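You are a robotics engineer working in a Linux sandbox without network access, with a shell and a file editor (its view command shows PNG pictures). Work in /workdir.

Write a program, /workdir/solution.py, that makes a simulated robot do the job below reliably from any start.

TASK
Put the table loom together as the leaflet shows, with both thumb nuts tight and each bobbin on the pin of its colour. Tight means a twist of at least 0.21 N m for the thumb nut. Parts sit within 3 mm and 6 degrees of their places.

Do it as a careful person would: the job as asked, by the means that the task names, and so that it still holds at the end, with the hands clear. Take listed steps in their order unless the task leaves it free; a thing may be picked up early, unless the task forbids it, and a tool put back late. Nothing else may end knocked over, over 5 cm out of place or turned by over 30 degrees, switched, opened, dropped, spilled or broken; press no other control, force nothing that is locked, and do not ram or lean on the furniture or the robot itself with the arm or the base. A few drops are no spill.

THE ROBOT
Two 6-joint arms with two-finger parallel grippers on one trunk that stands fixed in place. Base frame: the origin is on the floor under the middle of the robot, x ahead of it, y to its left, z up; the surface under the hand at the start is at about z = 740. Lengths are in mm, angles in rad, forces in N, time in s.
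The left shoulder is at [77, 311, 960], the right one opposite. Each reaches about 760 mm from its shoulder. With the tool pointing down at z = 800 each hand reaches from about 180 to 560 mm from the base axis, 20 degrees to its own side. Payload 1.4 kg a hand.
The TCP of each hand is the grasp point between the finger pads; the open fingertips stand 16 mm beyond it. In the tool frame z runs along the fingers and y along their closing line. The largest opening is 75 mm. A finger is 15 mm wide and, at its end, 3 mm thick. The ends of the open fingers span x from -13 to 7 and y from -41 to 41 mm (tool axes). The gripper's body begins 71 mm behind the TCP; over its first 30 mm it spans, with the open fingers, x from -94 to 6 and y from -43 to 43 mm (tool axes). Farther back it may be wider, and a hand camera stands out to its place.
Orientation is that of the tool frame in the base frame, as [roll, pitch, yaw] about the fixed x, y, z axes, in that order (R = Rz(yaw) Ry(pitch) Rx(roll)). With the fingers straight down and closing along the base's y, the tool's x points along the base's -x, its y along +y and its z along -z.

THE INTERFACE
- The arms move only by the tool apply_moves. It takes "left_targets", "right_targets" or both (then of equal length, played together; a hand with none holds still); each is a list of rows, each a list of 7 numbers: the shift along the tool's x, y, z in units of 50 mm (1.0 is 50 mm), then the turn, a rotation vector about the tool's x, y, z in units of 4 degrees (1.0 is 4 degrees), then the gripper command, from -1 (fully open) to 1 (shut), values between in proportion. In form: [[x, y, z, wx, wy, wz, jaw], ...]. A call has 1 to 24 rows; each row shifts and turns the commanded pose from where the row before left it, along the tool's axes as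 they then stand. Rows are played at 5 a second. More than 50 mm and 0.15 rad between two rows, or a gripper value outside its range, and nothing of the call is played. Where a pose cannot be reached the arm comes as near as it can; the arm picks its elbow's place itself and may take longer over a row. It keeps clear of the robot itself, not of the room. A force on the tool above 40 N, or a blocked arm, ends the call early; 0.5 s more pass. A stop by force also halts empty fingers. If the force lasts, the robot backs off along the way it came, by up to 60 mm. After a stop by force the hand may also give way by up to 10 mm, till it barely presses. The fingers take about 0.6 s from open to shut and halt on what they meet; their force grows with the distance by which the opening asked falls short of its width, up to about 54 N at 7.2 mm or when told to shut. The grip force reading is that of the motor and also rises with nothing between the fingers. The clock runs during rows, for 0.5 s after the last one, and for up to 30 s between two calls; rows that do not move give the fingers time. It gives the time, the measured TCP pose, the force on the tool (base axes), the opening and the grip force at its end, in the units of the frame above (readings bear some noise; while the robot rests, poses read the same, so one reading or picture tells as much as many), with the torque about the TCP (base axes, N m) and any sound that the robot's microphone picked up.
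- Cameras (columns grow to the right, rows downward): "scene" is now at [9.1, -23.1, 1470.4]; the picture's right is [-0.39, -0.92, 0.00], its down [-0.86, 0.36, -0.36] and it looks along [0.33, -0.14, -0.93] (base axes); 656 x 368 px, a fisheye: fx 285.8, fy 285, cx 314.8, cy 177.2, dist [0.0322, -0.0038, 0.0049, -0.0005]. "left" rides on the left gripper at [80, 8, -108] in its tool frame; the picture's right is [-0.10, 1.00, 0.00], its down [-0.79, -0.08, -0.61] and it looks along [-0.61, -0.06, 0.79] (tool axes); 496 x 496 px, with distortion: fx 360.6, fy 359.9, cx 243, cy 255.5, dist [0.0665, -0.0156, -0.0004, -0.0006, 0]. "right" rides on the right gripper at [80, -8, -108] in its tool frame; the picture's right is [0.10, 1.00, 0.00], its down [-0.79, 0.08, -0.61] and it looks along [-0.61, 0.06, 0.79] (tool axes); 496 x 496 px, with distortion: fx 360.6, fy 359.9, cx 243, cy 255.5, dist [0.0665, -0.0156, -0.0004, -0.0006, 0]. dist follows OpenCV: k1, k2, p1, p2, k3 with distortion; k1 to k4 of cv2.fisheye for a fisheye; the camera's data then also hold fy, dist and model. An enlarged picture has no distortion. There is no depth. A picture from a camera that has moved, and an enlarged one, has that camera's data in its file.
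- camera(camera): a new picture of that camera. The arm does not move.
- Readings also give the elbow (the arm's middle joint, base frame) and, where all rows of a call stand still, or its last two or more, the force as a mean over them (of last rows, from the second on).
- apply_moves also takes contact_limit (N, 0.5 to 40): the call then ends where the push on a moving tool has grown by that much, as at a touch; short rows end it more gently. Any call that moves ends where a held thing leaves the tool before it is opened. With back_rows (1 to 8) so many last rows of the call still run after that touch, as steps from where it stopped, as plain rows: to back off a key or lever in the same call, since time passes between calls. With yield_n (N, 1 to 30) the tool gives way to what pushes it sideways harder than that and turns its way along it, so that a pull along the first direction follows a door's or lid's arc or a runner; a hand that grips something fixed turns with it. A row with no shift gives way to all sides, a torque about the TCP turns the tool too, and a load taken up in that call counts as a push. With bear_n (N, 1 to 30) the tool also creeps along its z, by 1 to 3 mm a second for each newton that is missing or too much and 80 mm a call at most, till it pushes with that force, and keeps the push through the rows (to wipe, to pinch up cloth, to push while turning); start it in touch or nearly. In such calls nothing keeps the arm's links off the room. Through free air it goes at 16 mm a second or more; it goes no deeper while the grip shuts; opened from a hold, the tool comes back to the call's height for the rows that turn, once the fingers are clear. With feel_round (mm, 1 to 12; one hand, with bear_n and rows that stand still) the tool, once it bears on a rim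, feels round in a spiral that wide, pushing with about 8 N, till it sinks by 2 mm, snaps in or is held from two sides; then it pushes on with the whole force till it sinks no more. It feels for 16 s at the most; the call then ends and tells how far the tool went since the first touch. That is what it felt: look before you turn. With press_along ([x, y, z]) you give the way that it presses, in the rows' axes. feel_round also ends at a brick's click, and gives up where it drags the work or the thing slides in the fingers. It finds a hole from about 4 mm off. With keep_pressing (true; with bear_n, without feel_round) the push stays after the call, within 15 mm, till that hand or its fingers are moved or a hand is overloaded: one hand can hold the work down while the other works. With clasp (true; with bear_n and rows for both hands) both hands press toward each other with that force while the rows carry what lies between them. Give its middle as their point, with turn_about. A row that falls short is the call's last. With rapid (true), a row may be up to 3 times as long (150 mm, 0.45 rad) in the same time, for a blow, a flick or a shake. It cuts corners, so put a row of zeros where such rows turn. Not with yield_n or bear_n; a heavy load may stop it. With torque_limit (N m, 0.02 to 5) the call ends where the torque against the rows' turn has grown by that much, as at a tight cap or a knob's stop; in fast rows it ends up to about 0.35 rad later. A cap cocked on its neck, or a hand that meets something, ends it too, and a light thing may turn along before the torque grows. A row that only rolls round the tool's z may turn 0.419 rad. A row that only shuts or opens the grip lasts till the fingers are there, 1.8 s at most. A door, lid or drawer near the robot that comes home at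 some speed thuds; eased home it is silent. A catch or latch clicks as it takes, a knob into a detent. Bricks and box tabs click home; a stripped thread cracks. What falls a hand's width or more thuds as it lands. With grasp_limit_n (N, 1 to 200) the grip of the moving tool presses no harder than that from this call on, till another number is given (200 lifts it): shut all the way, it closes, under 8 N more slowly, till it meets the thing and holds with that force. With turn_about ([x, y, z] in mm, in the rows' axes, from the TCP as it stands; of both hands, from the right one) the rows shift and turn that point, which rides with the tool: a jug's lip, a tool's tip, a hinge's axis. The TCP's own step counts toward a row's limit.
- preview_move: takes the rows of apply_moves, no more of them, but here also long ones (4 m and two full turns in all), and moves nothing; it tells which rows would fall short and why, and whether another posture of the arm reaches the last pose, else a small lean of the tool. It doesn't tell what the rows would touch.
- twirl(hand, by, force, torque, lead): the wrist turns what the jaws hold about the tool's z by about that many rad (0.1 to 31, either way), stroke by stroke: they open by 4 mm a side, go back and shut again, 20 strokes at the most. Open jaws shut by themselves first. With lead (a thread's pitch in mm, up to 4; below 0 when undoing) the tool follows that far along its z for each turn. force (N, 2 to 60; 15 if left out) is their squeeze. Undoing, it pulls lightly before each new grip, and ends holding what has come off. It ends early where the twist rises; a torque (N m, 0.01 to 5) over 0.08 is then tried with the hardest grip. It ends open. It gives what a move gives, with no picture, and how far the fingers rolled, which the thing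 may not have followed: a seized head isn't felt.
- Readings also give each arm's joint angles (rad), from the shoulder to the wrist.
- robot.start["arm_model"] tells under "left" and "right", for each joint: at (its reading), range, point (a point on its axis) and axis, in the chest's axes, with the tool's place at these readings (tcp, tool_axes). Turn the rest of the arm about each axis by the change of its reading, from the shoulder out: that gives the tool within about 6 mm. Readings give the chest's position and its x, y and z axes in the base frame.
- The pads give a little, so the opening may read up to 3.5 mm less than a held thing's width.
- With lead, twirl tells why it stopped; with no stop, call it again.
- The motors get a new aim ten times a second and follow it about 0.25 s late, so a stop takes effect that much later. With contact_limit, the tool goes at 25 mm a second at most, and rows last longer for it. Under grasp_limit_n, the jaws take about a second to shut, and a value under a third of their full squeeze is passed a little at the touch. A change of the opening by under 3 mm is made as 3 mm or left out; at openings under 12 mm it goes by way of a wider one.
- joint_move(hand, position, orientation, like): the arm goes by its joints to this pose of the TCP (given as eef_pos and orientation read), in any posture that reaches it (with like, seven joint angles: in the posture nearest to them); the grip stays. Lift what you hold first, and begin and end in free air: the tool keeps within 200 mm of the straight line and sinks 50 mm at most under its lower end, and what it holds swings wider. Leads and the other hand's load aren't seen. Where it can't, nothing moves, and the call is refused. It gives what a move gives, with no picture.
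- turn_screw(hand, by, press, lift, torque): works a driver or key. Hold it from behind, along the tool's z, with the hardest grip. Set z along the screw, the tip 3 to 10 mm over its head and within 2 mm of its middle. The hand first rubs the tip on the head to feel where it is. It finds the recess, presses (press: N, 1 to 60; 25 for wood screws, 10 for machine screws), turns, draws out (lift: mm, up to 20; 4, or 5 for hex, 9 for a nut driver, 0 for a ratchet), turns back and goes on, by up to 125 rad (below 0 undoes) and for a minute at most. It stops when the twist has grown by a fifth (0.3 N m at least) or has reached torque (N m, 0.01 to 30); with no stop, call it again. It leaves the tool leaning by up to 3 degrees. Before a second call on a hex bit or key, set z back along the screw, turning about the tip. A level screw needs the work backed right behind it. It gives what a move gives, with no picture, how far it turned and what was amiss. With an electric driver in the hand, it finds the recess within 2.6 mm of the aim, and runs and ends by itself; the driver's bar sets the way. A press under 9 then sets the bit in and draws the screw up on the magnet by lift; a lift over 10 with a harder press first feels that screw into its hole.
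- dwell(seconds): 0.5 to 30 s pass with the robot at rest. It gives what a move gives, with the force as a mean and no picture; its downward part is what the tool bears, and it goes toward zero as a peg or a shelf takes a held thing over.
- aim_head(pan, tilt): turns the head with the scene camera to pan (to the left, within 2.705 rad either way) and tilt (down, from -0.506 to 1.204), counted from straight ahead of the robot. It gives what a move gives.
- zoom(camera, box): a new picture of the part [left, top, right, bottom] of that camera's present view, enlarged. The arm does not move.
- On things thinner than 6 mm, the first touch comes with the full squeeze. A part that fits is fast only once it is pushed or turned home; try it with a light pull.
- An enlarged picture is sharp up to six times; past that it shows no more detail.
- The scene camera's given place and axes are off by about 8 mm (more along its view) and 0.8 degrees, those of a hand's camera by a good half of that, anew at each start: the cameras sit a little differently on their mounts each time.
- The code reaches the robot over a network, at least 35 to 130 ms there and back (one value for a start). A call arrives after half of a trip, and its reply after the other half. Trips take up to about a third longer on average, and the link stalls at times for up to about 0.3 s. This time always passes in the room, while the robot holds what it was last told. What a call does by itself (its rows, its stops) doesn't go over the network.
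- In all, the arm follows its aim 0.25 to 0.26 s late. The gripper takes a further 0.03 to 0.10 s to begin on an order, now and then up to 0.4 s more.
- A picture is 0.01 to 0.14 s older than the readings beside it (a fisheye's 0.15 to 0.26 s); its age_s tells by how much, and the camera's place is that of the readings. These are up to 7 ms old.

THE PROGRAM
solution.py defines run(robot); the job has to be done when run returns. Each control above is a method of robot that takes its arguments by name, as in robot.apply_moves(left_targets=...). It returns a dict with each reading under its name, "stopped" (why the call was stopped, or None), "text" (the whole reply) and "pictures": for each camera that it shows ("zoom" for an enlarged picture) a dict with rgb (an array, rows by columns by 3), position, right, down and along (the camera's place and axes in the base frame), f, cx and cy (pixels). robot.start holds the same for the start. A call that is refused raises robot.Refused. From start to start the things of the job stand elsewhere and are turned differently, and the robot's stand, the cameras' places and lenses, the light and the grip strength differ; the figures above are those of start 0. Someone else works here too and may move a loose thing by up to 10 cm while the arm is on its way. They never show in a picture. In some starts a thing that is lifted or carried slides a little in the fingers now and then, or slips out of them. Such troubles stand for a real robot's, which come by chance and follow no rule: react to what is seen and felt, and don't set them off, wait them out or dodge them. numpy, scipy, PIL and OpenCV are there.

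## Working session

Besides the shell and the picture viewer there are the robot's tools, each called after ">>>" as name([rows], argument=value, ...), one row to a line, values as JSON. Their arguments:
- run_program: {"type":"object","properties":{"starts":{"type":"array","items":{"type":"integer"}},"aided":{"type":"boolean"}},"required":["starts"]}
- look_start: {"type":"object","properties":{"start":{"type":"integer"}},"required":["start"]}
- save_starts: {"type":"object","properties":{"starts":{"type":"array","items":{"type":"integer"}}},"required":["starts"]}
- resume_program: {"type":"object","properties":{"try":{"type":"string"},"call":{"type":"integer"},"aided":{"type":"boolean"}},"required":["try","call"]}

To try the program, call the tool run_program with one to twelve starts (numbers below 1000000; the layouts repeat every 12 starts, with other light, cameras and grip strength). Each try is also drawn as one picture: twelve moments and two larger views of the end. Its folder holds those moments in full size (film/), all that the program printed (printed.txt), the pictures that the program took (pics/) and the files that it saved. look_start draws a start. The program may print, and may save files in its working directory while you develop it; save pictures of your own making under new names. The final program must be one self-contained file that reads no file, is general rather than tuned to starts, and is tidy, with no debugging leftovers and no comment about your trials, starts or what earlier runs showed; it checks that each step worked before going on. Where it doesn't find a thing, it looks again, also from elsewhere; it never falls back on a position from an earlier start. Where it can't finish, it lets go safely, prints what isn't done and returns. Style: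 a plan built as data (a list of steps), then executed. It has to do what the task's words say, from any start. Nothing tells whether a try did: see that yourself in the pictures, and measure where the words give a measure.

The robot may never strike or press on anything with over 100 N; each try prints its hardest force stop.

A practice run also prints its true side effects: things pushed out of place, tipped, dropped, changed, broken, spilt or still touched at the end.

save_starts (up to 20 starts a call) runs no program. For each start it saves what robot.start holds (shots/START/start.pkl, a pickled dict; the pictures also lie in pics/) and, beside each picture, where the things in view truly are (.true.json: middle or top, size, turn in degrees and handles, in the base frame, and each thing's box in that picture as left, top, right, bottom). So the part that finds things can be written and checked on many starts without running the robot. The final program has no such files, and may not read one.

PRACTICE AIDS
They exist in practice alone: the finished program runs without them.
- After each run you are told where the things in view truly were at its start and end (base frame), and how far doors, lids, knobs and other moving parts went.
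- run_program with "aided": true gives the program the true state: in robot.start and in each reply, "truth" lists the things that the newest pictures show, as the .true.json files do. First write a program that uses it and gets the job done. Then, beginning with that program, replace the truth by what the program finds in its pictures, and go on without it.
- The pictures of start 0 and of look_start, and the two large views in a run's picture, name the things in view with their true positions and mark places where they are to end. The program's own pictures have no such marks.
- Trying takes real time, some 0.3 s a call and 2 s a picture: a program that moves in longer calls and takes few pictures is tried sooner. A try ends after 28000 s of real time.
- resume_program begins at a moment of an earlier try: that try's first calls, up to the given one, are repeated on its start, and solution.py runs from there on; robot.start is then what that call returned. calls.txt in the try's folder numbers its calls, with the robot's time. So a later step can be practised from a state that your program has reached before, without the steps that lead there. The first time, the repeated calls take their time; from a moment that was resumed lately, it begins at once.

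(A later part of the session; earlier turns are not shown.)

```bash
cd /workdir; ls; wc -l src/*; cat build.py; ls runs | tail -15; df -h . | tail -1
```

```text
build.py
dev
pics
runs
shots
solution.py
src
start0
   113 src/10_geom.py
   139 src/20_shape.py
   143 src/25_parts.py
   326 src/30_vision.py
   113 src/35_search.py
   223 src/40_kinematics.py
    98 src/45_grips.py
   231 src/50_arm.py
   147 src/60_bench.py
   187 src/65_survey.py
   373 src/70_builder.py
    99 src/75_nuts.py
    70 src/80_rollers.py
   138 src/90_plan.py
  2400 total
"""python3 build.py [final | dev [experiment file]]"""
import glob, sys
text = ''.join(open(f).read() for f in sorted(glob.glob('/workdir/src/*.py')))
if sys.argv[1] == 'final':
    text = ''.join(l for l in text.splitlines(True) if not l.rstrip().endswith('#DEV'))
else:
    text += open('/workdir/dev/hooks.py').read() + ''.join(open(f).read() for f in sys.argv[2:])
compile(text, 'solution.py', 'exec')
open('/workdir/solution.py', 'w').write(text)
032_start70
032_start71
033_start65
034_start72
034_start73
034_start74
034_start75
034_start76
034_start77
034_start78
034_start79
034_start80
034_start81
034_start82
034_start83
/dev/vda        252G   21G   61G  26% /
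```

```bash
cd /workdir; python3 build.py final; wc solution.py; sed -n 1,420p solution.py
```

```text
  2368  13987 116539 solution.py
import itertools

import cv2
import numpy as np
from scipy.linalg import block_diag
from scipy.spatial import ConvexHull
from scipy.spatial.transform import Rotation

# ---------------------------------------------------------------------------
# Rigid motions (mm and rad)
# ---------------------------------------------------------------------------

DEG = np.pi / 180
EX, EY, EZ = np.eye(3)


def unit(v):
    v = np.asarray(v, float)
    return v / np.maximum(np.linalg.norm(v, axis=-1, keepdims=True), 1e-12)


def skew(v):
    return np.array([[0, -v[2], v[1]], [v[2], 0, -v[0]], [-v[1], v[0], 0.0]])


def rot(w):
    """The matrix of a rotation vector."""
    angle = np.linalg.norm(w)
    if angle < 1e-12:
        return np.eye(3)
    k = skew(np.asarray(w) / angle)
    return np.eye(3) + np.sin(angle) * k + (1 - np.cos(angle)) * k @ k


def rotvec(r):
    """The rotation vector of a matrix."""
    v = np.array([r[2, 1] - r[1, 2], r[0, 2] - r[2, 0], r[1, 0] - r[0, 1]]) / 2
    sin, cos = np.linalg.norm(v), (np.trace(r) - 1) / 2
    if cos < -0.9:
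        return Rotation.from_matrix(r).as_rotvec()
    return v * (np.arctan2(sin, cos) / sin) if sin > 1e-12 else v


def pose(p=(0, 0, 0), r=None):
    m = np.eye(4)
    m[:3, 3] = p
    if r is not None:
        m[:3, :3] = r
    return m


def flat(x, y, z, yaw=0.0):
    """An upright pose."""
    return pose((x, y, z), rot(EZ * yaw))


def inv(m):
    return pose(-m[:3, :3].T @ m[:3, 3], m[:3, :3].T)


def apply(m, points):
    return np.asarray(points, float) @ m[:3, :3].T + m[:3, 3]


def nudge(m, step):
    """A pose shifted by step[:3] and turned by step[3:] about its own origin, in its parent's axes."""
    return pose(m[:3, 3] + step[:3], rot(step[3:]) @ m[:3, :3])


def gap(a, b):
    """The step that nudges pose a to pose b."""
    return np.r_[b[:3, 3] - a[:3, 3], rotvec(b[:3, :3] @ a[:3, :3].T)]


def extent(step):
    """How far a step moves a thing of the hand's size."""
    return np.linalg.norm(step * (1, 1, 1, 150, 150, 150))


def distance(a, b):
    return extent(gap(a, b))


def shifted(m, shift):
    return pose(m[:3, 3] + shift, m[:3, :3])


def raised(m, height):
    return shifted(m, EZ * height)


def turned(m, centre, w):
    """A pose turned by the rotation vector w about a point."""
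    r = rot(w)
    return pose(centre + r @ (m[:3, 3] - centre), r @ m[:3, :3])


def heading(m):
    return np.arctan2(m[1, 0], m[0, 0])


def lean_of(m):
    """The angle between a pose's z axis and the vertical."""
    return np.arccos(np.clip(m[2, 2], -1, 1))


def wrap(angle, period=2 * np.pi):
    return (angle + period / 2) % period - period / 2


def spread(shift, turn):
    """A pose covariance from standard deviations in mm and degrees."""
    return np.diag(np.r_[np.ones(3) * shift, np.ones(3) * np.asarray(turn) * DEG] ** 2)


# ---------------------------------------------------------------------------
# Shapes: edges to look for in pictures, and convex solids that hide and collide
# ---------------------------------------------------------------------------

class Shape:
    SPACING = 1.0

    def __init__(self):
        self.edges = []     # rows of: point, tangent, two face normals, way to the darker side, weight, rounding
        self.tubes = []     # rows of: point on the axis, axis, radius, slope, weight
        self.solids = []    # rows of planes: normal, offset
        self.pieces = []    # the corners of each solid
        self.paint = []     # points that show its colour

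    def line(self, a, b, n1, n2=None, dark=(0, 0, 0), weight=1.0, trim=1.0, rounding=0.0):
        a, b = np.array(a, float), np.array(b, float)
        length = np.linalg.norm(b - a)
        along = (b - a) / length
        trim = min(trim, length / 3)
        for s in np.linspace(trim, length - trim, max(1, round((length - 2 * trim) / self.SPACING) + 1)):
            self.edges.append([*(a + s * along), *along, *n1, *(n1 if n2 is None else n2), *dark, weight, rounding])

    def ring(self, centre, axis, radius, n1, n2=None, dark=0, weight=1.0):
        """A circle; its face normals are given as (outward, along the axis), its darker side as outward."""
        u = unit(np.cross(axis, EX if abs(axis[0]) < 0.9 else EY))
        v = np.cross(axis, u)
        n2 = n1 if n2 is None else n2
        for a in np.linspace(0, 2 * np.pi, round(2 * np.pi * radius / self.SPACING), endpoint=False):
            out = u * np.cos(a) + v * np.sin(a)
            self.edges.append([*(centre + radius * out), *np.cross(axis, out), *(n1[0] * out + n1[1] * axis),
                               *(n2[0] * out + n2[1] * axis), *(dark * out), weight, 0])

    def band(self, axis, heights, radius):
        """Circles of points that show the colour."""
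        out = unit(np.cross(axis, EY)) * radius
        self.paint += [h * axis + rot(axis * a) @ out for h in heights for a in np.arange(16) * np.pi / 8]

    def solid(self, points):
        points = np.array(points, float)
        planes = ConvexHull(points).equations
        planes = planes[np.unique(planes.round(4), axis=0, return_index=True)[1]]
        self.solids.append(planes)
        self.pieces.append(points)

    def block(self, xs, ys, zs):
        self.solid(list(itertools.product(xs, ys, zs)))

    def prism(self, outline, half, skip=(), rounding=0.9):
        """The edges of an anticlockwise outline in (x, z), drawn out from y = -half to half."""
        points = np.array([(x, 0, z) for x, z in outline], float)
        normals = unit(np.cross(np.roll(points, -1, 0) - points, -EY))
        for i, (a, b) in enumerate(zip(points, np.roll(points, -1, 0))):
            if i not in skip:
                for side in (-1, 1):
                    self.line(a + side * half * EY, b + side * half * EY, normals[i], side * EY, rounding=rounding)
            if i not in skip and (i - 1) % len(points) not in skip:
                outer = normals[i - 1] @ (b - a) < 0
                self.line(a - half * EY, a + half * EY, normals[i - 1], normals[i], rounding=rounding * outer)

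    def pocket(self, x, y, z, half_x, half_y):
        """The rim of a dark rectangular hole in a top face."""
        for side in (-1, 1):
            self.line((x - half_x, y + side * half_y, z), (x + half_x, y + side * half_y, z), EZ, dark=-side * EY)
            self.line((x + side * half_x, y - half_y, z), (x + side * half_x, y + half_y, z), EZ, dark=-side * EX)

    def lathe(self, origin, axis, profile, rings=(), bare=(), weight=1.0):
        """A turned part from (height, radius) pairs; rings names the corners that show as edges."""
        origin = np.array(origin, float)
        points = np.array([(profile[0][0], 0), *profile, (profile[-1][0], 0)], float)
        steps = np.diff(points, axis=0)
        normals = unit(steps * (1, -1))
        for i in rings:
            self.ring(origin + profile[i][0] * axis, axis, profile[i][1], normals[i], normals[i + 1], weight=weight)
        u = unit(np.cross(axis, EX if abs(axis[0]) < 0.9 else EY))
        round_ = [rot(axis * a) @ u for a in np.arange(12) * np.pi / 6]
        for i, ((h0, r0), (h1, r1)) in enumerate(zip(profile, profile[1:])):
            if h1 - h0 < 0.5:
                continue
            self.solid([origin + h * axis + r * out for h, r in ((h0, r0), (h1, r1)) for out in round_])
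            slope = (r1 - r0) / (h1 - h0)
            for h in np.arange(h0 + 0.7, h1 - 0.6, self.SPACING) if i not in bare else ():
                self.tubes.append([*(origin + h * axis), *axis, r0 + slope * (h - h0), slope, weight])

    def finish(self):
        self.edges = np.array(self.edges, float).reshape(-1, 17)
        self.tubes = np.array(self.tubes, float).reshape(-1, 9)
        most = max(len(s) for s in self.solids)
        self.solids = np.array([np.vstack([s, np.repeat(s[:1], most - len(s), 0)]) for s in self.solids])
        self.corners = np.vstack(self.pieces)
        self.low, self.high = self.corners.min(0), self.corners.max(0)
        self.middle = (self.low + self.high) / 2
        self.radius = np.linalg.norm(self.corners - self.middle, axis=1).max()
        return self

    def outline(self, eye):
        """Points, tangents, darker sides and weights of the edges that face an eye."""
        points, tangents, first, second, dark, weight, rounding = np.split(self.edges, [3, 6, 9, 12, 15, 16], axis=1)
        sight = unit(eye - points)
        facing = np.array([(sight * first).sum(1), (sight * second).sum(1)])
        rim = unit(np.cross(tangents, sight))
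        rim *= np.sign((rim * (first + second)).sum(1, keepdims=True))
        out = np.where(facing.min(0)[:, None] > 0.1, unit(first + second), rim)
        found = [np.hstack([points + rounding * (out - first - second), tangents, dark, weight])[facing.max(0) > 0.06]]
        if len(self.tubes):
            centre, axis, radius, slope, weight = np.split(self.tubes, [3, 6, 7, 8], axis=1)
            height = ((eye - centre) * axis).sum(1, keepdims=True)
            across = eye - centre - height * axis
            cos = (radius + slope * height) / np.maximum(np.linalg.norm(across, axis=1, keepdims=True), 1e-6)
            sin = np.sqrt(np.maximum(1 - cos ** 2, 0))
            for side in (-1, 1):
                out = cos * unit(across) + side * sin * np.cross(axis, unit(across))
                rows = np.hstack([centre + radius * out, unit(axis + slope * out), 0 * out, weight])
                found.append(rows[np.abs(cos[:, 0]) < 0.9])
        return np.split(np.vstack(found), [3, 6, 9], axis=1)

    def hides(self, eye, points, grow):
        """Which points are hidden from an eye by the solids, grown by a margin."""
        rays = points - eye
        length = np.linalg.norm(rays, axis=1)
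        nearest = np.clip(rays @ (self.middle - eye) / length ** 2, 0, 1)
        near = np.linalg.norm(eye + nearest[:, None] * rays - self.middle, axis=1) < self.radius + max(grow, 0)
        hidden = np.zeros(len(points), bool)
        if near.any():
            normals = self.solids[..., :3]
            start = (normals @ eye + self.solids[..., 3] - grow)[..., None]
            rate = normals @ rays[near].T
            rate[np.abs(rate) < 1e-9] = 1e-9
            cross = -start / rate
            enter = np.where(rate < 0, cross, 0).max(1).clip(0)
            leave = np.where(rate > 0, cross, 1).min(1).clip(max=1)
            hidden[near] = (enter < leave).any(0)
        return hidden

    def distance(self, points):
        """A lower bound of each point's distance from the solids; below zero inside."""
        return np.concatenate([(self.solids[..., :3] @ some.T + self.solids[..., 3:]).max(1).min(0)
                               for some in np.array_split(points, 1 + len(points) // 4000)])


# The loom's measures. Each part's origin is the middle of its underside, a roller's its centre.
TABLE_Z = 740.0
TRAY_FLOOR = 3.6
BOARD_TOP = 22.0
FRAME_X, SIDE_Y = 25.0, 75.0
TENON = 14.0
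SIDE_TOP, STUD_TOP = 84.0, 106.0
RAIL_HEIGHT = 12.0
NOTCH_X, NOTCH_DEPTH = 60.0, 19.0
AXLE, AXLE_Z, KNOB_END = 6.0, 69.6, 99.0
PIN_X, PIN_YS, PIN_TOP = -100.0, (78.0, 36.0, -6.0), 52.0
COMB_Y = -64.0
FLOORS = {'tray': TRAY_FLOOR, 'board': BOARD_TOP}


def board_shape():
    s = Shape()
    s.prism([(-125, 0), (125, 0), (125, BOARD_TOP), (-125, BOARD_TOP)], 100, skip=(0,))
    for side in (-1, 1):
        s.line((side * 125, -100, 0), (side * 125, 100, 0), side * EX, weight=0.3)
        s.line((-125, side * 100, 0), (125, side * 100, 0), side * EY, weight=0.3)
        for end in (-1, 1):
            s.pocket(FRAME_X + end * 50, side * SIDE_Y, BOARD_TOP, 15.4, 8.3)
    s.block((-125, 125), (-100, 100), (0, BOARD_TOP))
    s.pocket(FRAME_X, 0, BOARD_TOP, 5.3, 60.3)
    s.pocket(PIN_X, COMB_Y, BOARD_TOP, 6.3, 22.4)
    for y in PIN_YS:
        s.ring(np.array([PIN_X, y, BOARD_TOP + 0.2]), EZ, 18, (0, 1))
        s.lathe((PIN_X, y, 0), EZ, [(BOARD_TOP, 3), (PIN_TOP - 1.5, 3), (PIN_TOP, 1.5)], bare=(1,), weight=0.6)
    return s.finish()


def side_shape():
    s = Shape()
    floor = SIDE_TOP - NOTCH_DEPTH
    half = [(35, TENON), (35, 0), (65, 0), (65, TENON), (85, TENON), (85, SIDE_TOP), (68.2, SIDE_TOP), (68.2, floor),
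            (51.8, floor), (51.8, SIDE_TOP)]
    s.prism(half + [(-x, z) for x, z in half[::-1]], 8)
    s.block((-85, 85), (-8, 8), (TENON, floor))
    s.block((-51.8, 51.8), (-8, 8), (TENON, SIDE_TOP))
    s.lathe((0, 0, 0), EZ, [(SIDE_TOP, 3), (STUD_TOP - 1.5, 3), (STUD_TOP, 1.5)], bare=(1,), weight=0.6)
    for end in (-1, 1):
        s.block((end * 68.2, end * 85), (-8, 8), (TENON, SIDE_TOP))
        s.block((end * 35, end * 65), (-8, 8), (0, TENON + 1))
        s.lathe((end * 34, 0, 0), EZ, [(SIDE_TOP, 3), (SIDE_TOP + 7, 3), (SIDE_TOP + 8, 2)], rings=(0,), bare=(1,))
    return s.finish()


def rail_shape():
    s = Shape()
    s.prism([(-85, 0), (85, 0), (85, RAIL_HEIGHT), (-85, RAIL_HEIGHT)], 9)
    s.block((-85, 85), (-9, 9), (0, RAIL_HEIGHT))
    for x, (z, facing) in itertools.product((-34, 0, 34), ((0, -1), (RAIL_HEIGHT, 1))):
        s.ring(np.array([x, 0, z]), EZ, 3.3, (0, facing), dark=-1, weight=2.5)
    return s.finish()


def heddle_shape():
    s = Shape()
    s.prism([(-60, 0), (60, 0), (60, 118), (-60, 118)], 5)
    s.block((-60, 60), (-5, 5), (0, 118))
    window = [(-51, 26.3), (51, 26.3), (51, 100.3), (-51, 100.3)]
    for side, (a, b) in itertools.product((-1, 1), zip(window, np.roll(window, 1, 0))):
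        s.line((a[0], side * 5, a[1]), (b[0], side * 5, b[1]), side * EY, weight=0.3)
    return s.finish()


def roller_shape():
    s = Shape()
    half = [(64, 16.3), (64, AXLE), (86, AXLE), (86, 11.7), (96, 11.7), (KNOB_END, 9)]
    s.lathe((0, 0, 0), EX, [(-h, r) for h, r in half[::-1]] + half, rings=(0, 2, 3, 4, 5, 6, 7, 8, 9, 11))
    for end in (-1, 1):
        s.ring(EX * end * 55, EX, 16.3, (1, 0))
    s.band(EX, (-41, -37, -33, 33, 37, 41), 16.3)
    return s.finish()


def bobbin_shape():
    s = Shape()
    s.lathe((0, 0, 0), EZ, [(0, 14.1), (4.2, 14.1), (4.2, 13.5), (41, 13.5), (41, 14.1), (45, 14.1)], rings=(0, 4, 5))
    for z, facing in ((0, -1), (45, 1)):
        s.ring(EZ * z, EZ, 4.5, (0, facing), dark=-1, weight=0.5)
    s.band(EZ, (12, 19, 26, 33), 13.5)
    return s.finish()


def nut_shape():
    s = Shape()
    s.lathe((0, 0, 0), EZ, [(0, 9), (5, 9), (5, 14.1), (15, 14.1)], rings=(0, 2, 3))
    for z, facing in ((0, -1), (15, 1)):
        s.ring(EZ * z, EZ, 3.0, (0, facing), dark=-1)
    return s.finish()


def comb_shape():
    s = Shape()
    s.prism([(-22, 0), (22, 0), (22, 36), (-22, 36)], 6)
    s.block((-22, 22), (-6, 6), (0, 36))
    s.lathe((0, 0, 0), EZ, [(36, 6), (52, 8.8), (84, 9.9), (92, 6.1)], rings=(3,))
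    return s.finish()


def disc_shape():
    s = Shape()
    s.block((-1, 1), (-1, 1), (-2, -1))
    s.band(EZ, (0.5,), 12)
    return s.finish()


def leaflet_shape():
    """The room that is left to the leaflet, behind the board."""
    s = Shape()
    s.block((152, 220), (-185, 185), (0, 260))
    return s.finish()


def trunk_shape():
    """The room that is left to the robot's own body."""
    s = Shape()
    s.block((-200, 172), (-400, 400), (600, 940))
    return s.finish()


def tray_shape():
    s = Shape()
    for side in (-1, 1):
        s.block((side * 120, side * 125), (-130, 130), (0, 14))
        s.block((-125, 125), (side * 125, side * 130), (0, 14))
    s.block((-125, 125), (-130, 130), (0, TRAY_FLOOR))
    return s.finish()


SHAPES = {'board': board_shape(), 'side': side_shape(), 'rail': rail_shape(), 'heddle': heddle_shape(),
          'roller': roller_shape(), 'bobbin': bobbin_shape(), 'nut': nut_shape(), 'comb': comb_shape(),
          'disc': disc_shape(), 'leaflet': leaflet_shape(), 'trunk': trunk_shape(), 'tray': tray_shape()}

# How many there are of each part, and how it can lie: its roll, and the period of its yaw then, in degrees.
STOCK = {'side': 2, 'heddle': 1, 'roller': 2, 'rail': 2, 'comb': 1, 'bobbin': 3, 'nut': 2}
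LIES = {'board': {0: 360}, 'side': {0: 180, 90: 360}, 'heddle': {0: 180, 90: 360}, 'roller': {0: 180},
        'rail': {0: 180, 90: 180}, 'comb': {0: 180, 90: 360}, 'bobbin': {0: 0, 90: 180},
        'nut': {0: 0, 180: 0, 90: 360}}


# ---------------------------------------------------------------------------
# Vision: fit the shapes' edges to the edges in pictures
# ---------------------------------------------------------------------------

class Node:
    """A frame in the world's tree: a thing, a hand or a camera."""

    def __init__(self, name, local, shape=None, parent=None, cov=None, margin=0.0):
        self.name, self.local, self.shape = name, local, shape
        self.parent, self.cov, self.margin = parent, cov, margin

    @property
    def world(self):
        return self.local if self.parent is None else self.parent.world @ self.local

    @property
    def at(self):
        return self.world[:3, 3]

    def rides_on(self, other):
        return self is other or (self.parent is not None and self.parent.rides_on(other))
```

```bash
cd /workdir; sed -n 420,960p solution.py
```

```text
class Thing(Node):
    """A thing on the table. Its anchor is the pose at which it was last measured."""

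    def __init__(self, name, local, cov=None, parent=None):
        super().__init__(name, local, SHAPES[name], parent, cov)
        self.anchor = local
        self.colour = self.step = None
        self.checked = False    # a nut is tight, another part in the middle of its play

    @property
    def kind(self):
        return KINDS.get((self.name, self.colour)) or KINDS[self.name]

    @property
    def middle(self):
        return apply(self.world, self.shape.middle)

    def put(self, local, parent):
        self.anchor, self.local, self.parent = local, local, parent

    def attach(self, parent):
        self.put(self.world if parent is None else inv(parent.world) @ self.world, parent)


class Picture:
    """An enlarged picture (it has no distortion) and the node of the camera that took it."""
    BINS = 8

    def __init__(self, data, camera):
        self.camera = camera
        self.rgb = np.asarray(data['rgb'])
        self.f, self.centre = data['f'], np.array([data['cx'], data['cy']])
        self.size = np.array(self.rgb.shape[1::-1])
        self.light = cv2.GaussianBlur(self.rgb.astype(np.float32) + 40, (0, 0), 0.7)
        self.distances, self.maps = None, {}

    def project(self, points):
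        """Pixels and camera coordinates of points in the world."""
        c = apply(inv(self.camera.world), points)
        return self.centre + self.f * c[..., :2] / np.maximum(c[..., 2:], 1e-3), c

    def rays(self, pixels):
        flat_ = (np.asarray(pixels, float) - self.centre) / self.f
        return unit(np.concatenate([flat_, np.ones_like(flat_[..., :1])], -1)) @ self.camera.world[:3, :3].T

    def inside(self, pixels, border=2):
        return ((pixels > border) & (pixels < self.size - 1 - border)).all(-1)

    def shows(self, node):
        c = apply(inv(self.camera.world), apply(node.world, node.shape.middle))
        edge = np.abs(self.centre + self.f * c[:2] / max(c[2], 1) - self.size / 2) - self.size / 2
        return c[2] > -node.shape.radius and (edge * max(c[2], 1) / self.f).max() < 1.3 * node.shape.radius

    def cut(self, node, margin):
        """The part of the picture round a thing."""
        pixels = self.project(apply(node.world, node.shape.corners))[0]
        low = np.clip(pixels.min(0) - margin, 0, self.size - 20).astype(int)
        high = np.clip(pixels.max(0) + margin, low + 20, self.size).astype(int)
        cx, cy = self.centre - low
        return Picture(dict(rgb=self.rgb[low[1]:high[1], low[0]:high[0]], f=self.f, cx=cx, cy=cy), self.camera)

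    def sample(self, image, pixels):
        grid = pixels.astype(np.float32).reshape(len(pixels), -1, 2)
        return cv2.remap(image, grid, None, cv2.INTER_LINEAR, borderMode=cv2.BORDER_REPLICATE).reshape(
            *pixels.shape[:-1], -1)

    def ridges(self):
        """The picture's edge pixels, and the directions across them."""
        smooth = cv2.GaussianBlur(np.log(self.light), (0, 0), 0.8)
        gx, gy = (cv2.Sobel(smooth, cv2.CV_32F, *d, scale=1000).astype(np.int16) for d in ((1, 0), (0, 1)))
        floor = max(96, 2.5 * np.median(np.hypot(gx[::3, ::3], gy[::3, ::3]).max(2)))
        ridge = cv2.Canny(gx, gy, floor, 2 * floor, L2gradient=True) > 0
        return ridge, np.angle(((gx[ridge] + 1j * gy[ridge]) ** 2).sum(1)) / 2

    def nearness(self, width):
        """For each direction of an edge, how near each pixel is to such an edge, in hundredths."""
        if self.distances is None:
            (ridge, angles), self.distances = self.ridges(), []
            for angle in np.arange(self.BINS) * np.pi / self.BINS:
                blank = np.ones(ridge.shape, np.uint8)
                blank[ridge] = np.abs(wrap(angles - angle, np.pi)) > 0.33
                self.distances.append(np.uint8(5 * cv2.distanceTransform(blank, cv2.DIST_L2, 3).clip(0, 51) + 0.5))
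        if width not in self.maps:
            bell = np.uint8(100.5 * np.exp(-0.5 * (np.arange(256) / 5 / width) ** 2))
            nears = (cv2.LUT(distances, bell) for distances in self.distances)
            self.maps[width] = np.array([np.int8(near - np.float32(0.6) * cv2.blur(near, (int(20 + 6 * width),) * 2))
                                         for near in nears])
        return self.maps[width]


class Probes:
    """The visible edge points of one thing in one picture."""
    PIXEL_NOISE, SHAPE_NOISE = 0.9, 0.6

    def __init__(self, picture, node, blockers, pitch=5.0):
        self.picture, self.node = picture, node
        eye, world = picture.camera.at, node.world
        points, tangents, dark, weight = node.shape.outline(apply(inv(world), eye))
        there = apply(world, points)
        pixels, c = picture.project(there)
        ahead = picture.project(apply(world, points + tangents * Shape.SPACING))[0] - pixels
        length = np.linalg.norm(ahead, axis=1)
        keep = picture.inside(pixels, 4) & (c[:, 2] > 20) & (length * c[:, 2] > 0.12 * picture.f * Shape.SPACING)
        run = np.cumsum(np.minimum(length * keep, pitch)) // pitch
        keep &= np.diff(run, prepend=-1) > 0
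        for other in blockers:
            if keep.any() and other is not node:
                back = inv(other.world)
                keep[keep] = ~other.shape.hides(apply(back, eye), apply(back, there[keep]), other.margin - 0.3)
        if keep.any():
            keep[keep] = ~node.shape.hides(apply(inv(world), eye), points[keep], -0.3)
        self.points, self.weight = points[keep], weight[keep, 0]
        self.scale = picture.f / c[keep, 2]
        self.noise = np.hypot(self.PIXEL_NOISE, self.SHAPE_NOISE * self.scale)
        self.along = unit(ahead[keep])
        self.normal = self.along[:, ::-1] * (-1, 1)
        self.bins = np.round(np.arctan2(*self.normal.T[::-1]) / np.pi * Picture.BINS).astype(int) % Picture.BINS
        darker = picture.project(apply(world, points[keep] + dark[keep] * 0.1))[0] - pixels[keep]
        self.sign = -np.sign(np.round((darker * self.normal).sum(1), 6))
        self.peaks = self.strength = self.miss = None

    def __len__(self):
        return len(self.points)

    def pixels(self):
        return self.picture.project(apply(self.node.world, self.points))[0]

    def share(self, node):
        """1 if the points move with a node, -1 if the camera does, 0 if both or neither."""
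        return int(self.node.rides_on(node)) - int(self.picture.camera.rides_on(node))

    def slopes(self, free):
        """The points' pixels, and how they move with a nudge of each free node."""
        there = apply(self.node.world, self.points)
        pixels, c = self.picture.project(there)
        axes = self.picture.camera.world[:3, :3].T
        by_point = (axes[:2] - (c[:, :2] / c[:, 2:])[:, :, None] * axes[2]) * (self.picture.f / c[:, 2])[:, None, None]
        slopes = np.zeros((len(c), 2, 6 * len(free)))
        for i, node in enumerate(free):
            share = self.share(node)
            if share:
                frame = np.eye(3) if node.parent is None else node.parent.world[:3, :3]
                slopes[..., 6 * i:6 * i + 3] = share * by_point @ frame
                slopes[..., 6 * i + 3:6 * i + 6] = share * np.cross((there - node.at)[:, None], by_point) @ frame
        return pixels, slopes

    def measure(self, reach):
        """Find the picture's edges across each point, within reach pixels."""
        self.origin = self.pixels()
        steps = np.arange(-reach - 1, reach + 1.01, 0.5)
        grid = (self.origin[:, None, None] + steps[:, None, None] * self.normal[:, None, None]
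                + np.arange(-2, 3)[:, None] * self.along[:, None, None])
        strips = self.picture.sample(self.picture.light, grid).mean(2)
        change = (strips[:, 2:] - strips[:, :-2]) / strips.mean(1, keepdims=True)
        size = np.linalg.norm(change, axis=2)
        size[self.sign[:, None] * change.sum(2) < 0] *= 0.1
        left, mid, right = size[:, :-2], size[:, 1:-1], size[:, 2:]
        top = (mid >= left) & (mid > right) & (mid > 0.022) & (mid > 1.8 * np.quantile(size, 0.25, axis=1)[:, None])
        place = steps[2:-2] + 0.25 * (left - right) / np.minimum(left - 2 * mid + right, -1e-9)
        strength = np.where(top, mid, 0)
        order = np.argsort(-strength, axis=1)[:, :4]
        self.peaks = np.take_along_axis(np.where(top, place, 99), order, 1)
        self.strength = np.take_along_axis(strength, order, 1)

    def pull(self, pixels, width):
        """Each point's offset to its likeliest edge, and the trust in it."""
        offset = self.peaks - ((pixels - self.origin) * self.normal).sum(1)[:, None]
        merit = self.strength / (self.strength + 0.06) / (1 + (offset / width) ** 2) ** 2
        best = merit.argmax(1)[:, None]
        self.miss = np.take_along_axis(offset, best, 1)[:, 0]
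        return self.miss, np.take_along_axis(merit, best, 1)[:, 0] * self.weight

    @property
    def hits(self):
        return np.abs(self.miss) < 0.85 * self.noise


class Fit:
    """Moves the free nodes, held by their covariances, till the things' edges lie on those in the pictures.

    Landmarks count the less, the more pixels their own doubt makes.
    """

    def __init__(self, pictures, things, free, blockers, cov=None, landmarks=()):
        self.pictures, self.things, self.free, self.blockers = pictures, things, free, blockers
        self.landmarks = landmarks
        self.prior = [node.local for node in free]
        self.cov = block_diag(*(node.cov for node in free)) if cov is None else cov
        self.stiffness = np.linalg.inv(self.cov)
        self.probes, self.posterior = [], self.cov
        self.random = np.random.default_rng(0)

    def place(self, locals_):
        for node, local in zip(self.free, locals_):
            node.local = local

    def move(self, step):
        self.place([nudge(node.local, s) for node, s in zip(self.free, step.reshape(-1, 6))])

    def strain(self):
        return np.concatenate([gap(prior, node.local) for prior, node in zip(self.prior, self.free)])

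    def probe(self, pitch=5.0):
        found = (Probes(p, node, self.blockers, pitch) for p in self.pictures for node in self.things)
        self.probes = [p for p in found if len(p)]
        for p in self.probes:
            if p.node in self.landmarks:
                p.weight = p.weight / (1 + p.node.cov[0, 0] * (p.scale / 3) ** 2)

    def search(self, count, lead):
        """Draw poses of the leading nodes, narrow in on those near many edges, and return the best few."""
        self.probe(9.0)
        probes = [p for p in self.probes if any(map(p.share, self.free[:lead]))]
        if not probes:
            return [np.zeros(len(self.cov))]
        root = np.linalg.cholesky(self.cov)[:, :6 * lead]
        size, sets = root.shape[1], []
        for p in probes:
            kin = [each for each in probes if (each.node in self.free[:lead]) == (p.node in self.free[:lead])]
            thin = max(1, round(sum(map(len, kin)) / 200))
            pixels, slopes = p.slopes(self.free)
            sets.append((p.picture, pixels[::thin], slopes[::thin] @ root, p.bins[::thin], p.weight[::thin] * thin))
        moves = np.vstack([s[2].reshape(-1, size) for s in sets])
        gains, modes = np.linalg.eigh(moves.T @ moves / len(moves))
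        gains = np.sqrt(np.maximum(gains, 1e-9))

        def score(draws, width):
            total = -0.7 * (draws ** 2).sum(1)
            for picture, pixels, slopes, bins, weight in sets:
                at = (slopes.reshape(-1, size) @ draws.T).reshape(len(pixels), 2, -1) + pixels[..., None] + 0.5
                u, v = (at[:, k].astype(np.int32).clip(0, picture.size[k] - 1) for k in (0, 1))
                total += weight / 100 @ picture.nearness(width)[bins[:, None], v, u]
            return total

        def distinct(draws, scores, apart, most):
            chosen, open_ = [], np.ones(len(draws), bool)
            seen = draws @ modes * gains
            while open_.any() and len(chosen) < most:
                chosen.append(np.where(open_, scores, -np.inf).argmax())
                open_ &= np.linalg.norm(seen - seen[chosen[-1]], axis=1) > apart
            return draws[chosen]

        widths = [w for w in (12, 8, 5, 3.5, 2.5, 1.7, 1.2) if w < max(gains.max() / 2, 2.6)]
        draws = self.random.normal(size=(4000 if gains.max() > 6 else 1200, size)) * 1.2
        draws[0] = 0
        for width in widths + widths[-1:]:
            kept = distinct(draws, score(draws, width), 0.8 * width, 24)
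            jitter = self.random.normal(size=(len(kept), 50, size)) * np.minimum(0.55, 0.55 * width / gains) @ modes.T
            jitter *= self.random.uniform(0.2, 1.3, (len(kept), 50, 1))
            jitter[:, 0] = 0
            draws = (kept[:, None] + jitter).reshape(-1, size)
        return list(distinct(draws, score(draws, widths[-1]), 2.5, count) @ root.T)

    def refine(self, stages=((7, 2.5), (4, 1.2), (3, 0.7))):
        for reach, width in stages:
            self.probe()
            for p in self.probes:
                p.measure(reach)
            for _ in range(4):
                normal, pull = self.stiffness.copy(), -self.stiffness @ self.strain()
                self.merit = -0.5 * self.strain() @ self.stiffness @ self.strain()
                for p in self.probes:
                    pixels, slopes = p.slopes(self.free)
                    rows = np.einsum('nk,nkj->nj', p.normal, slopes)
                    offset, trust = p.pull(pixels, width)
                    normal += rows.T @ (rows * (trust / p.noise ** 2)[:, None])
                    pull += rows.T @ (offset * trust / p.noise ** 2)
                    self.merit += trust.sum()
                self.move(np.linalg.solve(normal, pull))
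        self.posterior = np.linalg.inv(normal)
        return self.merit

    def run(self, count=3, lead=1):
        tried = []
        for step in self.search(count, lead):
            self.place(self.prior)
            self.move(step)
            tried.append((self.refine(((6, 2.0), (3, 1.0))), [node.local for node in self.free]))
        self.place(max(tried, key=lambda t: t[0])[1])
        self.refine(((4, 1.0), (3, 0.7)))
        return self

    def support(self, *nodes):
        """The share of some things' visible edge points that lie on an edge, and their number."""
        own = [p for p in self.probes if p.node in nodes]
        total = sum(p.weight.sum() for p in own)
        return (sum(p.weight @ p.hits for p in own) / total if total else 0.0), total

    def grade(self, node, probes):
        """The support among some probes for a free node: the mean of that in all and that in its weakest way of moving."""
        i = 6 * self.free.index(node)
        due = seen = self.stiffness[i:i + 6, i:i + 6]
        for p in probes:
            rows = np.einsum('nk,nkj->nj', p.normal, p.slopes([node])[1]) * (np.sqrt(p.weight) / p.noise)[:, None]
            due, seen = due + rows.T @ rows, seen + rows[p.hits].T @ rows[p.hits]
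        share = (5 + sum(p.weight @ p.hits for p in probes)) / (8 + sum(p.weight.sum() for p in probes))
        return (share + np.linalg.eigvals(np.linalg.solve(due, seen)).real.min()) / 2

    def cov_of(self, node):
        i = 6 * self.free.index(node)
        return self.posterior[i:i + 6, i:i + 6]


# ---------------------------------------------------------------------------
# Searching a picture for a thing whose place is not known
# ---------------------------------------------------------------------------

WORKPLACE = ((240.0, 740.0), (-560.0, 560.0))
COLOURS = {'red': (170, 35, 35), 'yellow': (215, 165, 40), 'blue': (35, 60, 140), 'white': (220, 210, 190)}


def floor_under(spots, things):
    """The height of the table, a tray or the board at each of some places (x, y)."""
    heights = np.full(len(spots), TABLE_Z)
    for thing in things:
        if thing.name in FLOORS:
            own = apply(inv(thing.world), np.c_[spots, heights])[:, :2]
            heights[(np.abs(own) < thing.shape.high[:2]).all(1)] = TABLE_Z + FLOORS[thing.name]
    return heights


def resting(shape, roll):
    """The pose in which a shape, rolled about its x by some degrees, lies on a floor with its middle over the origin."""
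    r = rot(EX * roll * DEG)
    return pose(np.r_[-(r @ shape.middle)[:2], -(shape.corners @ r[2]).min()], r)


def grounded(part, things):
    """A part's pose; if it nearly lies on a floor, with its nearly level axes made level and set down there."""
    place = part.world
    for i in (0, 1, 2, 0, 1):
        axis = place[:3, i]
        if abs(axis[2]) < np.sin(6 * DEG):
            place = turned(place, part.middle, np.cross(axis, unit(axis * (1, 1, 0))))
    drop = apply(place, part.shape.corners)[:, 2].min() - floor_under(part.middle[None, :2], things)[0]
    return raised(place, -drop) if abs(drop) < 2.5 else part.world


def colour_of(picture, thing, blockers):
    """The name of the colour that most of a thing's painted points show; None if too few are in sight."""
    points = apply(thing.world, np.reshape(thing.shape.paint, (-1, 3)))
    for other in blockers:
        back = inv(other.world)
        points = points[~other.shape.hides(apply(back, picture.camera.at), apply(back, points), other.margin - 0.3)]
    pixels = picture.project(points)[0]
    pixels = pixels[picture.inside(pixels)]
    if len(pixels) < 4:
        return None
    misses = np.log(picture.sample(picture.rgb, pixels) + 15.0)[:, None] - np.log(np.add(list(COLOURS.values()), 15))
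    return list(COLOURS)[np.bincount(misses.std(2).argmin(1)).argmax()]


def find_trays(picture):
    """The poses of the two dark red trays."""
    step, half = 2.5, SHAPES['tray'].high[:2]
    xs, ys = (np.arange(low - 60, high + 60, step) for low, high in WORKPLACE)
    spots = np.stack(np.meshgrid(xs, ys, [TABLE_Z + 8]), -1)[:, :, 0]
    red = np.float32(np.log(picture.sample(picture.light, picture.project(spots)[0])) @ (1, -2, 1) > 0.25)
    cells = np.stack(np.meshgrid(*[np.arange(-76, 77) * step] * 2), -1)
    yaws, scores, found = np.arange(-45, 45) * DEG, np.zeros((90, *red.shape), np.float32), []
    for i, yaw in enumerate(yaws):
        outside = (np.abs(cells @ rot(EZ * yaw)[:2, :2]) - half).max(-1)
        kernel = np.where(outside < 0, 1 + 2 * (outside > -8), -3.0 * (outside < 8))
        scores[i] = cv2.filter2D(red, -1, kernel / kernel.clip(0).sum(), borderType=cv2.BORDER_CONSTANT)
    while len(found) < 2 and scores.max() > 0.25:
        i, v, u = np.unravel_index(scores.argmax(), scores.shape)
        found.append(flat(xs[u], ys[v], TABLE_Z, yaws[i]))
        scores[:, np.linalg.norm(spots - spots[v, u], axis=-1) < 240] = 0
    return found


def unexplained(picture, things):
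    """A mask of the pixels that no known part covers."""
    mask = np.ones(picture.size[::-1], np.uint8)
    for thing in things:
        if thing.name not in FLOORS:
            for corners in thing.shape.pieces:
                pixels, c = picture.project(apply(thing.world, corners))
                if c[:, 2].min() > 20:
                    cv2.fillConvexPoly(mask, cv2.convexHull(np.int32(pixels.clip(-1e4, 1e4))), 0)
    return cv2.erode(mask, np.ones((5, 5), np.uint8))


def scan(picture, name, roll, things, count):
    """The likeliest poses of a thing that lies in one way anywhere on the workplace."""
    shape, period = SHAPES[name], LIES[name][roll] * DEG
    rest = resting(shape, roll)
    step = np.clip(shape.radius / 17, 2.5, 9)
    spots = np.stack(np.meshgrid(*(np.arange(*ends, step) for ends in WORKPLACE)), -1).reshape(-1, 2)
    spots = np.c_[spots, floor_under(spots, things)]
    pixels, c = picture.project(spots)
    seen = picture.inside(pixels) & (c[:, 2] > 100)
    spots, scale = spots[seen], picture.f / np.median(c[seen, 2])
    near = picture.nearness(round(0.55 * step * scale)) * np.int8(unexplained(picture, things))
    reach = np.linalg.norm(apply(rest, shape.corners)[:, :2], axis=1).max()
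    yaws = np.linspace(0, period, 1 + int(period * reach / step), endpoint=False)
    scores = np.zeros((len(yaws), len(spots)), np.float32)
    cells = np.unique((spots[:, :2] - spots[:, :2].min(0)) // 190, axis=0, return_inverse=True)[1].ravel()
    for cell in (np.flatnonzero(cells == i) for i in range(cells.max() + 1)):
        centre = spots[cell].mean(0)
        shifts = np.float32((spots[cell] - centre) @ picture.camera.world[:3, :3]).T
        for i, yaw in enumerate(yaws):
            p = Probes(picture, Node('', flat(*centre, yaw) @ rest, shape), [], scale * max(3, shape.radius / 8))
            c = np.float32(picture.project(apply(p.node.world, p.points))[1]).T[:, :, None] + shifts[:, None]
            u, v = ((c[k] / c[2] * picture.f + float(picture.centre[k] + 0.5)).astype(np.int32)
                    .clip(0, picture.size[k] - 1) for k in (0, 1))
            scores[i, cell] = p.weight @ near[p.bins[:, None], v, u] / np.sqrt(p.weight.sum() + 5)
    found = []
    for _ in range(count):
        i, j = np.unravel_index(scores.argmax(), scores.shape)
        found.append(flat(*spots[j], yaws[i]) @ rest)
        alike = np.abs(wrap(yaws - yaws[i], period + 1e-9)) * reach < 4 * step
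        scores[np.ix_(alike, np.linalg.norm(spots - spots[j], axis=1) < 3 * step)] = 0
    return found


# ---------------------------------------------------------------------------
# The arm's geometry
# ---------------------------------------------------------------------------

JOINTS = [0, 1, 3, 4, 5, 6]
DOWN = np.diag([-1.0, 1.0, -1.0])
FINGER_EDGE, FINGER_TIP = 6.3, 15.5


def finger_shape(side):
    """A finger, with its pad in the plane y = 0."""
    s = Shape()
    end, tip, knee, heel = ((FINGER_EDGE, side * y, z) for y, z in ((0, 15.5), (2.6, 15.5), (7.4, -11.2), (21.5, -45)))
    pad = [(-5.9, 0, 15.5), (-27.2, side * 0.5, -10), (-42.3, side * 1.5, -28)]
    s.line(tip, knee, EX, dark=-side * EY)
    s.line(knee, heel, EX, dark=-side * EY)
    s.line(end, tip, EX, dark=-EZ, weight=3, trim=0.7)
    s.line(end, pad[0], -side * EY, dark=-EZ)
    s.line(pad[0], pad[1], -side * EY, dark=EX, weight=0.5)
    s.line(pad[1], pad[2], -side * EY, dark=EX, weight=0.5)
    waist = (FINGER_EDGE, side * 0.6, -11.2)
    s.solid([end, tip, knee, waist, *pad[:2], (-5.9, side * 2.6, 15.5), (-27.2, side * 5, -10)])
    s.solid([knee, heel, waist, *pad[1:], (-42.3, side * 10, -28),
             *itertools.product((FINGER_EDGE, -60), (side * 3, side * 25), (-62,))])
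    return s.finish()


def palm_shape():
    s = Shape()
    s.block((-94, 6), (-46, 46), (-88, -64))
    s.block((0, 12), (-60, 60), (-88, -57))
    s.lathe((-44, 0, 0), EZ, [(-200, 30), (-88, 30)], bare=(0,))
    return s.finish()


def limb_shape(length):
    s = Shape()
    s.lathe((0, 0, 0), EX, [(-35, 45), (length + 35, 45)], bare=(0,))
    return s.finish()


def finger_points():
    """Points on the surface of the finger on the +y side, with its pad in the plane y = 0."""
    points = []
    for z, far, inner, outer in ((FINGER_TIP, -6, 0, 2.6), (10, -10.5, 0, 3.6), (4, -15.5, 0, 4.7), (-3, -21.5, 0, 5.9),
                                 (-11, -28, 0.5, 7.4), (-20, -36, 1, 11), (-29, -43, 1.5, 15), (-38, -54, 2, 18.5),
                                 (-47, -72, 2.5, 22), (-54, -94, 3, 24), (-63, -94, 3, 25)):
        for x in np.linspace(far, FINGER_EDGE, 2 + int((FINGER_EDGE - far) // (7 if z > -30 else 12))):
            points += [(x, inner, z), (x, outer, z)]
    return np.array(points)


def palm_balls(side):
    """Balls (centre and radius) that cover the gripper's body, the camera and its stalk."""
    balls = [(x, y, -76, 12) for x in np.linspace(-84, -4, 6) for y in np.linspace(-46, 46, 7)
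             if x in (-84, -4) or abs(y) == 46 or y == 0]
    balls += [(-44, 0, z, 31) for z in (-110, -135, -160, -185)]
    balls += [(x, side * 8 * (x + 44) / 134, -120, 7) for x in range(-10, 80, 9)]
    balls += [(88, side * 8, -118, 19)]
    return np.array(balls, float)


class Linkage:
    """One arm as its motors read it: a turret, three joints in one plane, a sideways wrist and a roll."""

    def __init__(self, model, chest):
        self.rest = np.array(model['at'])[JOINTS]
        self.limits = np.array(model['range'])[JOINTS]
        self.points = apply(chest, np.array(model['point'])[JOINTS])
        self.axes = unit(np.array(model['axis'])[JOINTS] @ chest[:3, :3].T)
        self.tool = chest @ pose(model['tcp'], Rotation.from_matrix(np.array(model['tool_axes']).T).as_matrix())
        p, a = self.points, self.axes
        wrist = p[4] + a[4] * ((p[5] - p[4]) @ a[4])
        self.wrist = apply(inv(self.tool), wrist)
        out = unit(np.cross(a[1], EZ))
        self.shoulder = np.array([(p[1] - p[0]) @ out, p[1][2]])
        links = np.array([p[2] - p[1], p[3] - p[2], wrist - p[3]])
        self.lengths = np.hypot(links @ out, links[:, 2])
        self.senses = np.sign([a[0][2], 1, 1, 1, a[4] @ out, a[5] @ self.tool[:3, 2]])
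        self.zero = self.rest - self.angles(self.tool[None])[0][0] * self.senses

    def forward(self, q):
        """The tool's pose, the joints' places and their axes."""
        m, points, axes = np.eye(4), [], []
        for i, (p, a) in enumerate(zip(self.points, self.axes)):
            points.append(apply(m, p))
            axes.append(m[:3, :3] @ a)
            r = rot(a * (q[i] - self.rest[i]))
            m = m @ pose(p - r @ p, r)
        return m @ self.tool, np.array(points), np.array(axes)

    def angles(self, tools):
        """For many tool poses: geometric joint angles, reach to spare, and balls that cover the arm."""
        x, z = tools[:, :3, 0], tools[:, :3, 2]
        wrist = tools[:, :3, 3] + tools[:, :3, :3] @ self.wrist
        out = unit((wrist - self.points[0]) * (1, 1, 0))
        normal = np.cross(EZ, out)
        sideways = (z * normal).sum(1)
        link = unit(z - sideways[:, None] * normal)
        hinge = np.cross(link, normal)
        upper, fore, short = self.lengths
        end = wrist - short * link
        u, v = ((end - self.points[0]) * out).sum(1) - self.shoulder[0], self.shoulder[1] - end[:, 2]
        span = np.hypot(u, v)
        bend = np.arccos(np.clip((span ** 2 - upper ** 2 - fore ** 2) / (2 * upper * fore), -1, 1))
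        dip = np.arctan2(v, u) - np.arctan2(fore * np.sin(bend), upper + fore * np.cos(bend))
        pitch = np.arctan2(-link[:, 2], (link * out).sum(1))
        angles = np.stack([np.arctan2(out[:, 1], out[:, 0]), dip, bend, pitch - dip - bend,
                           np.arcsin(np.clip(sideways, -1, 1)),
                           np.arctan2((np.cross(-hinge, x) * z).sum(1), (-hinge * x).sum(1))], 1)
        back = -np.cos(dip + bend)[:, None] * out + np.sin(dip + bend)[:, None] * EZ
        balls = [(wrist + 50 * hinge, 38), (end, 45)] + [(end + d * back, 40) for d in (50, 100, 150, 200, 250)]
        return angles, upper + fore - span, np.stack([np.c_[c, np.full(len(c), r)] for c, r in balls], 1)

    def inverse(self, tools):
        angles, spare, balls = self.angles(tools)
        return self.zero + angles * self.senses, spare, balls

    def spare(self, q):
        """How much farther the arm could reach."""
        upper, fore, _ = self.lengths
        return upper + fore - np.sqrt(upper ** 2 + fore ** 2 + 2 * upper * fore * np.cos(q[..., 2] - self.zero[2]))

    def room(self, q):
```

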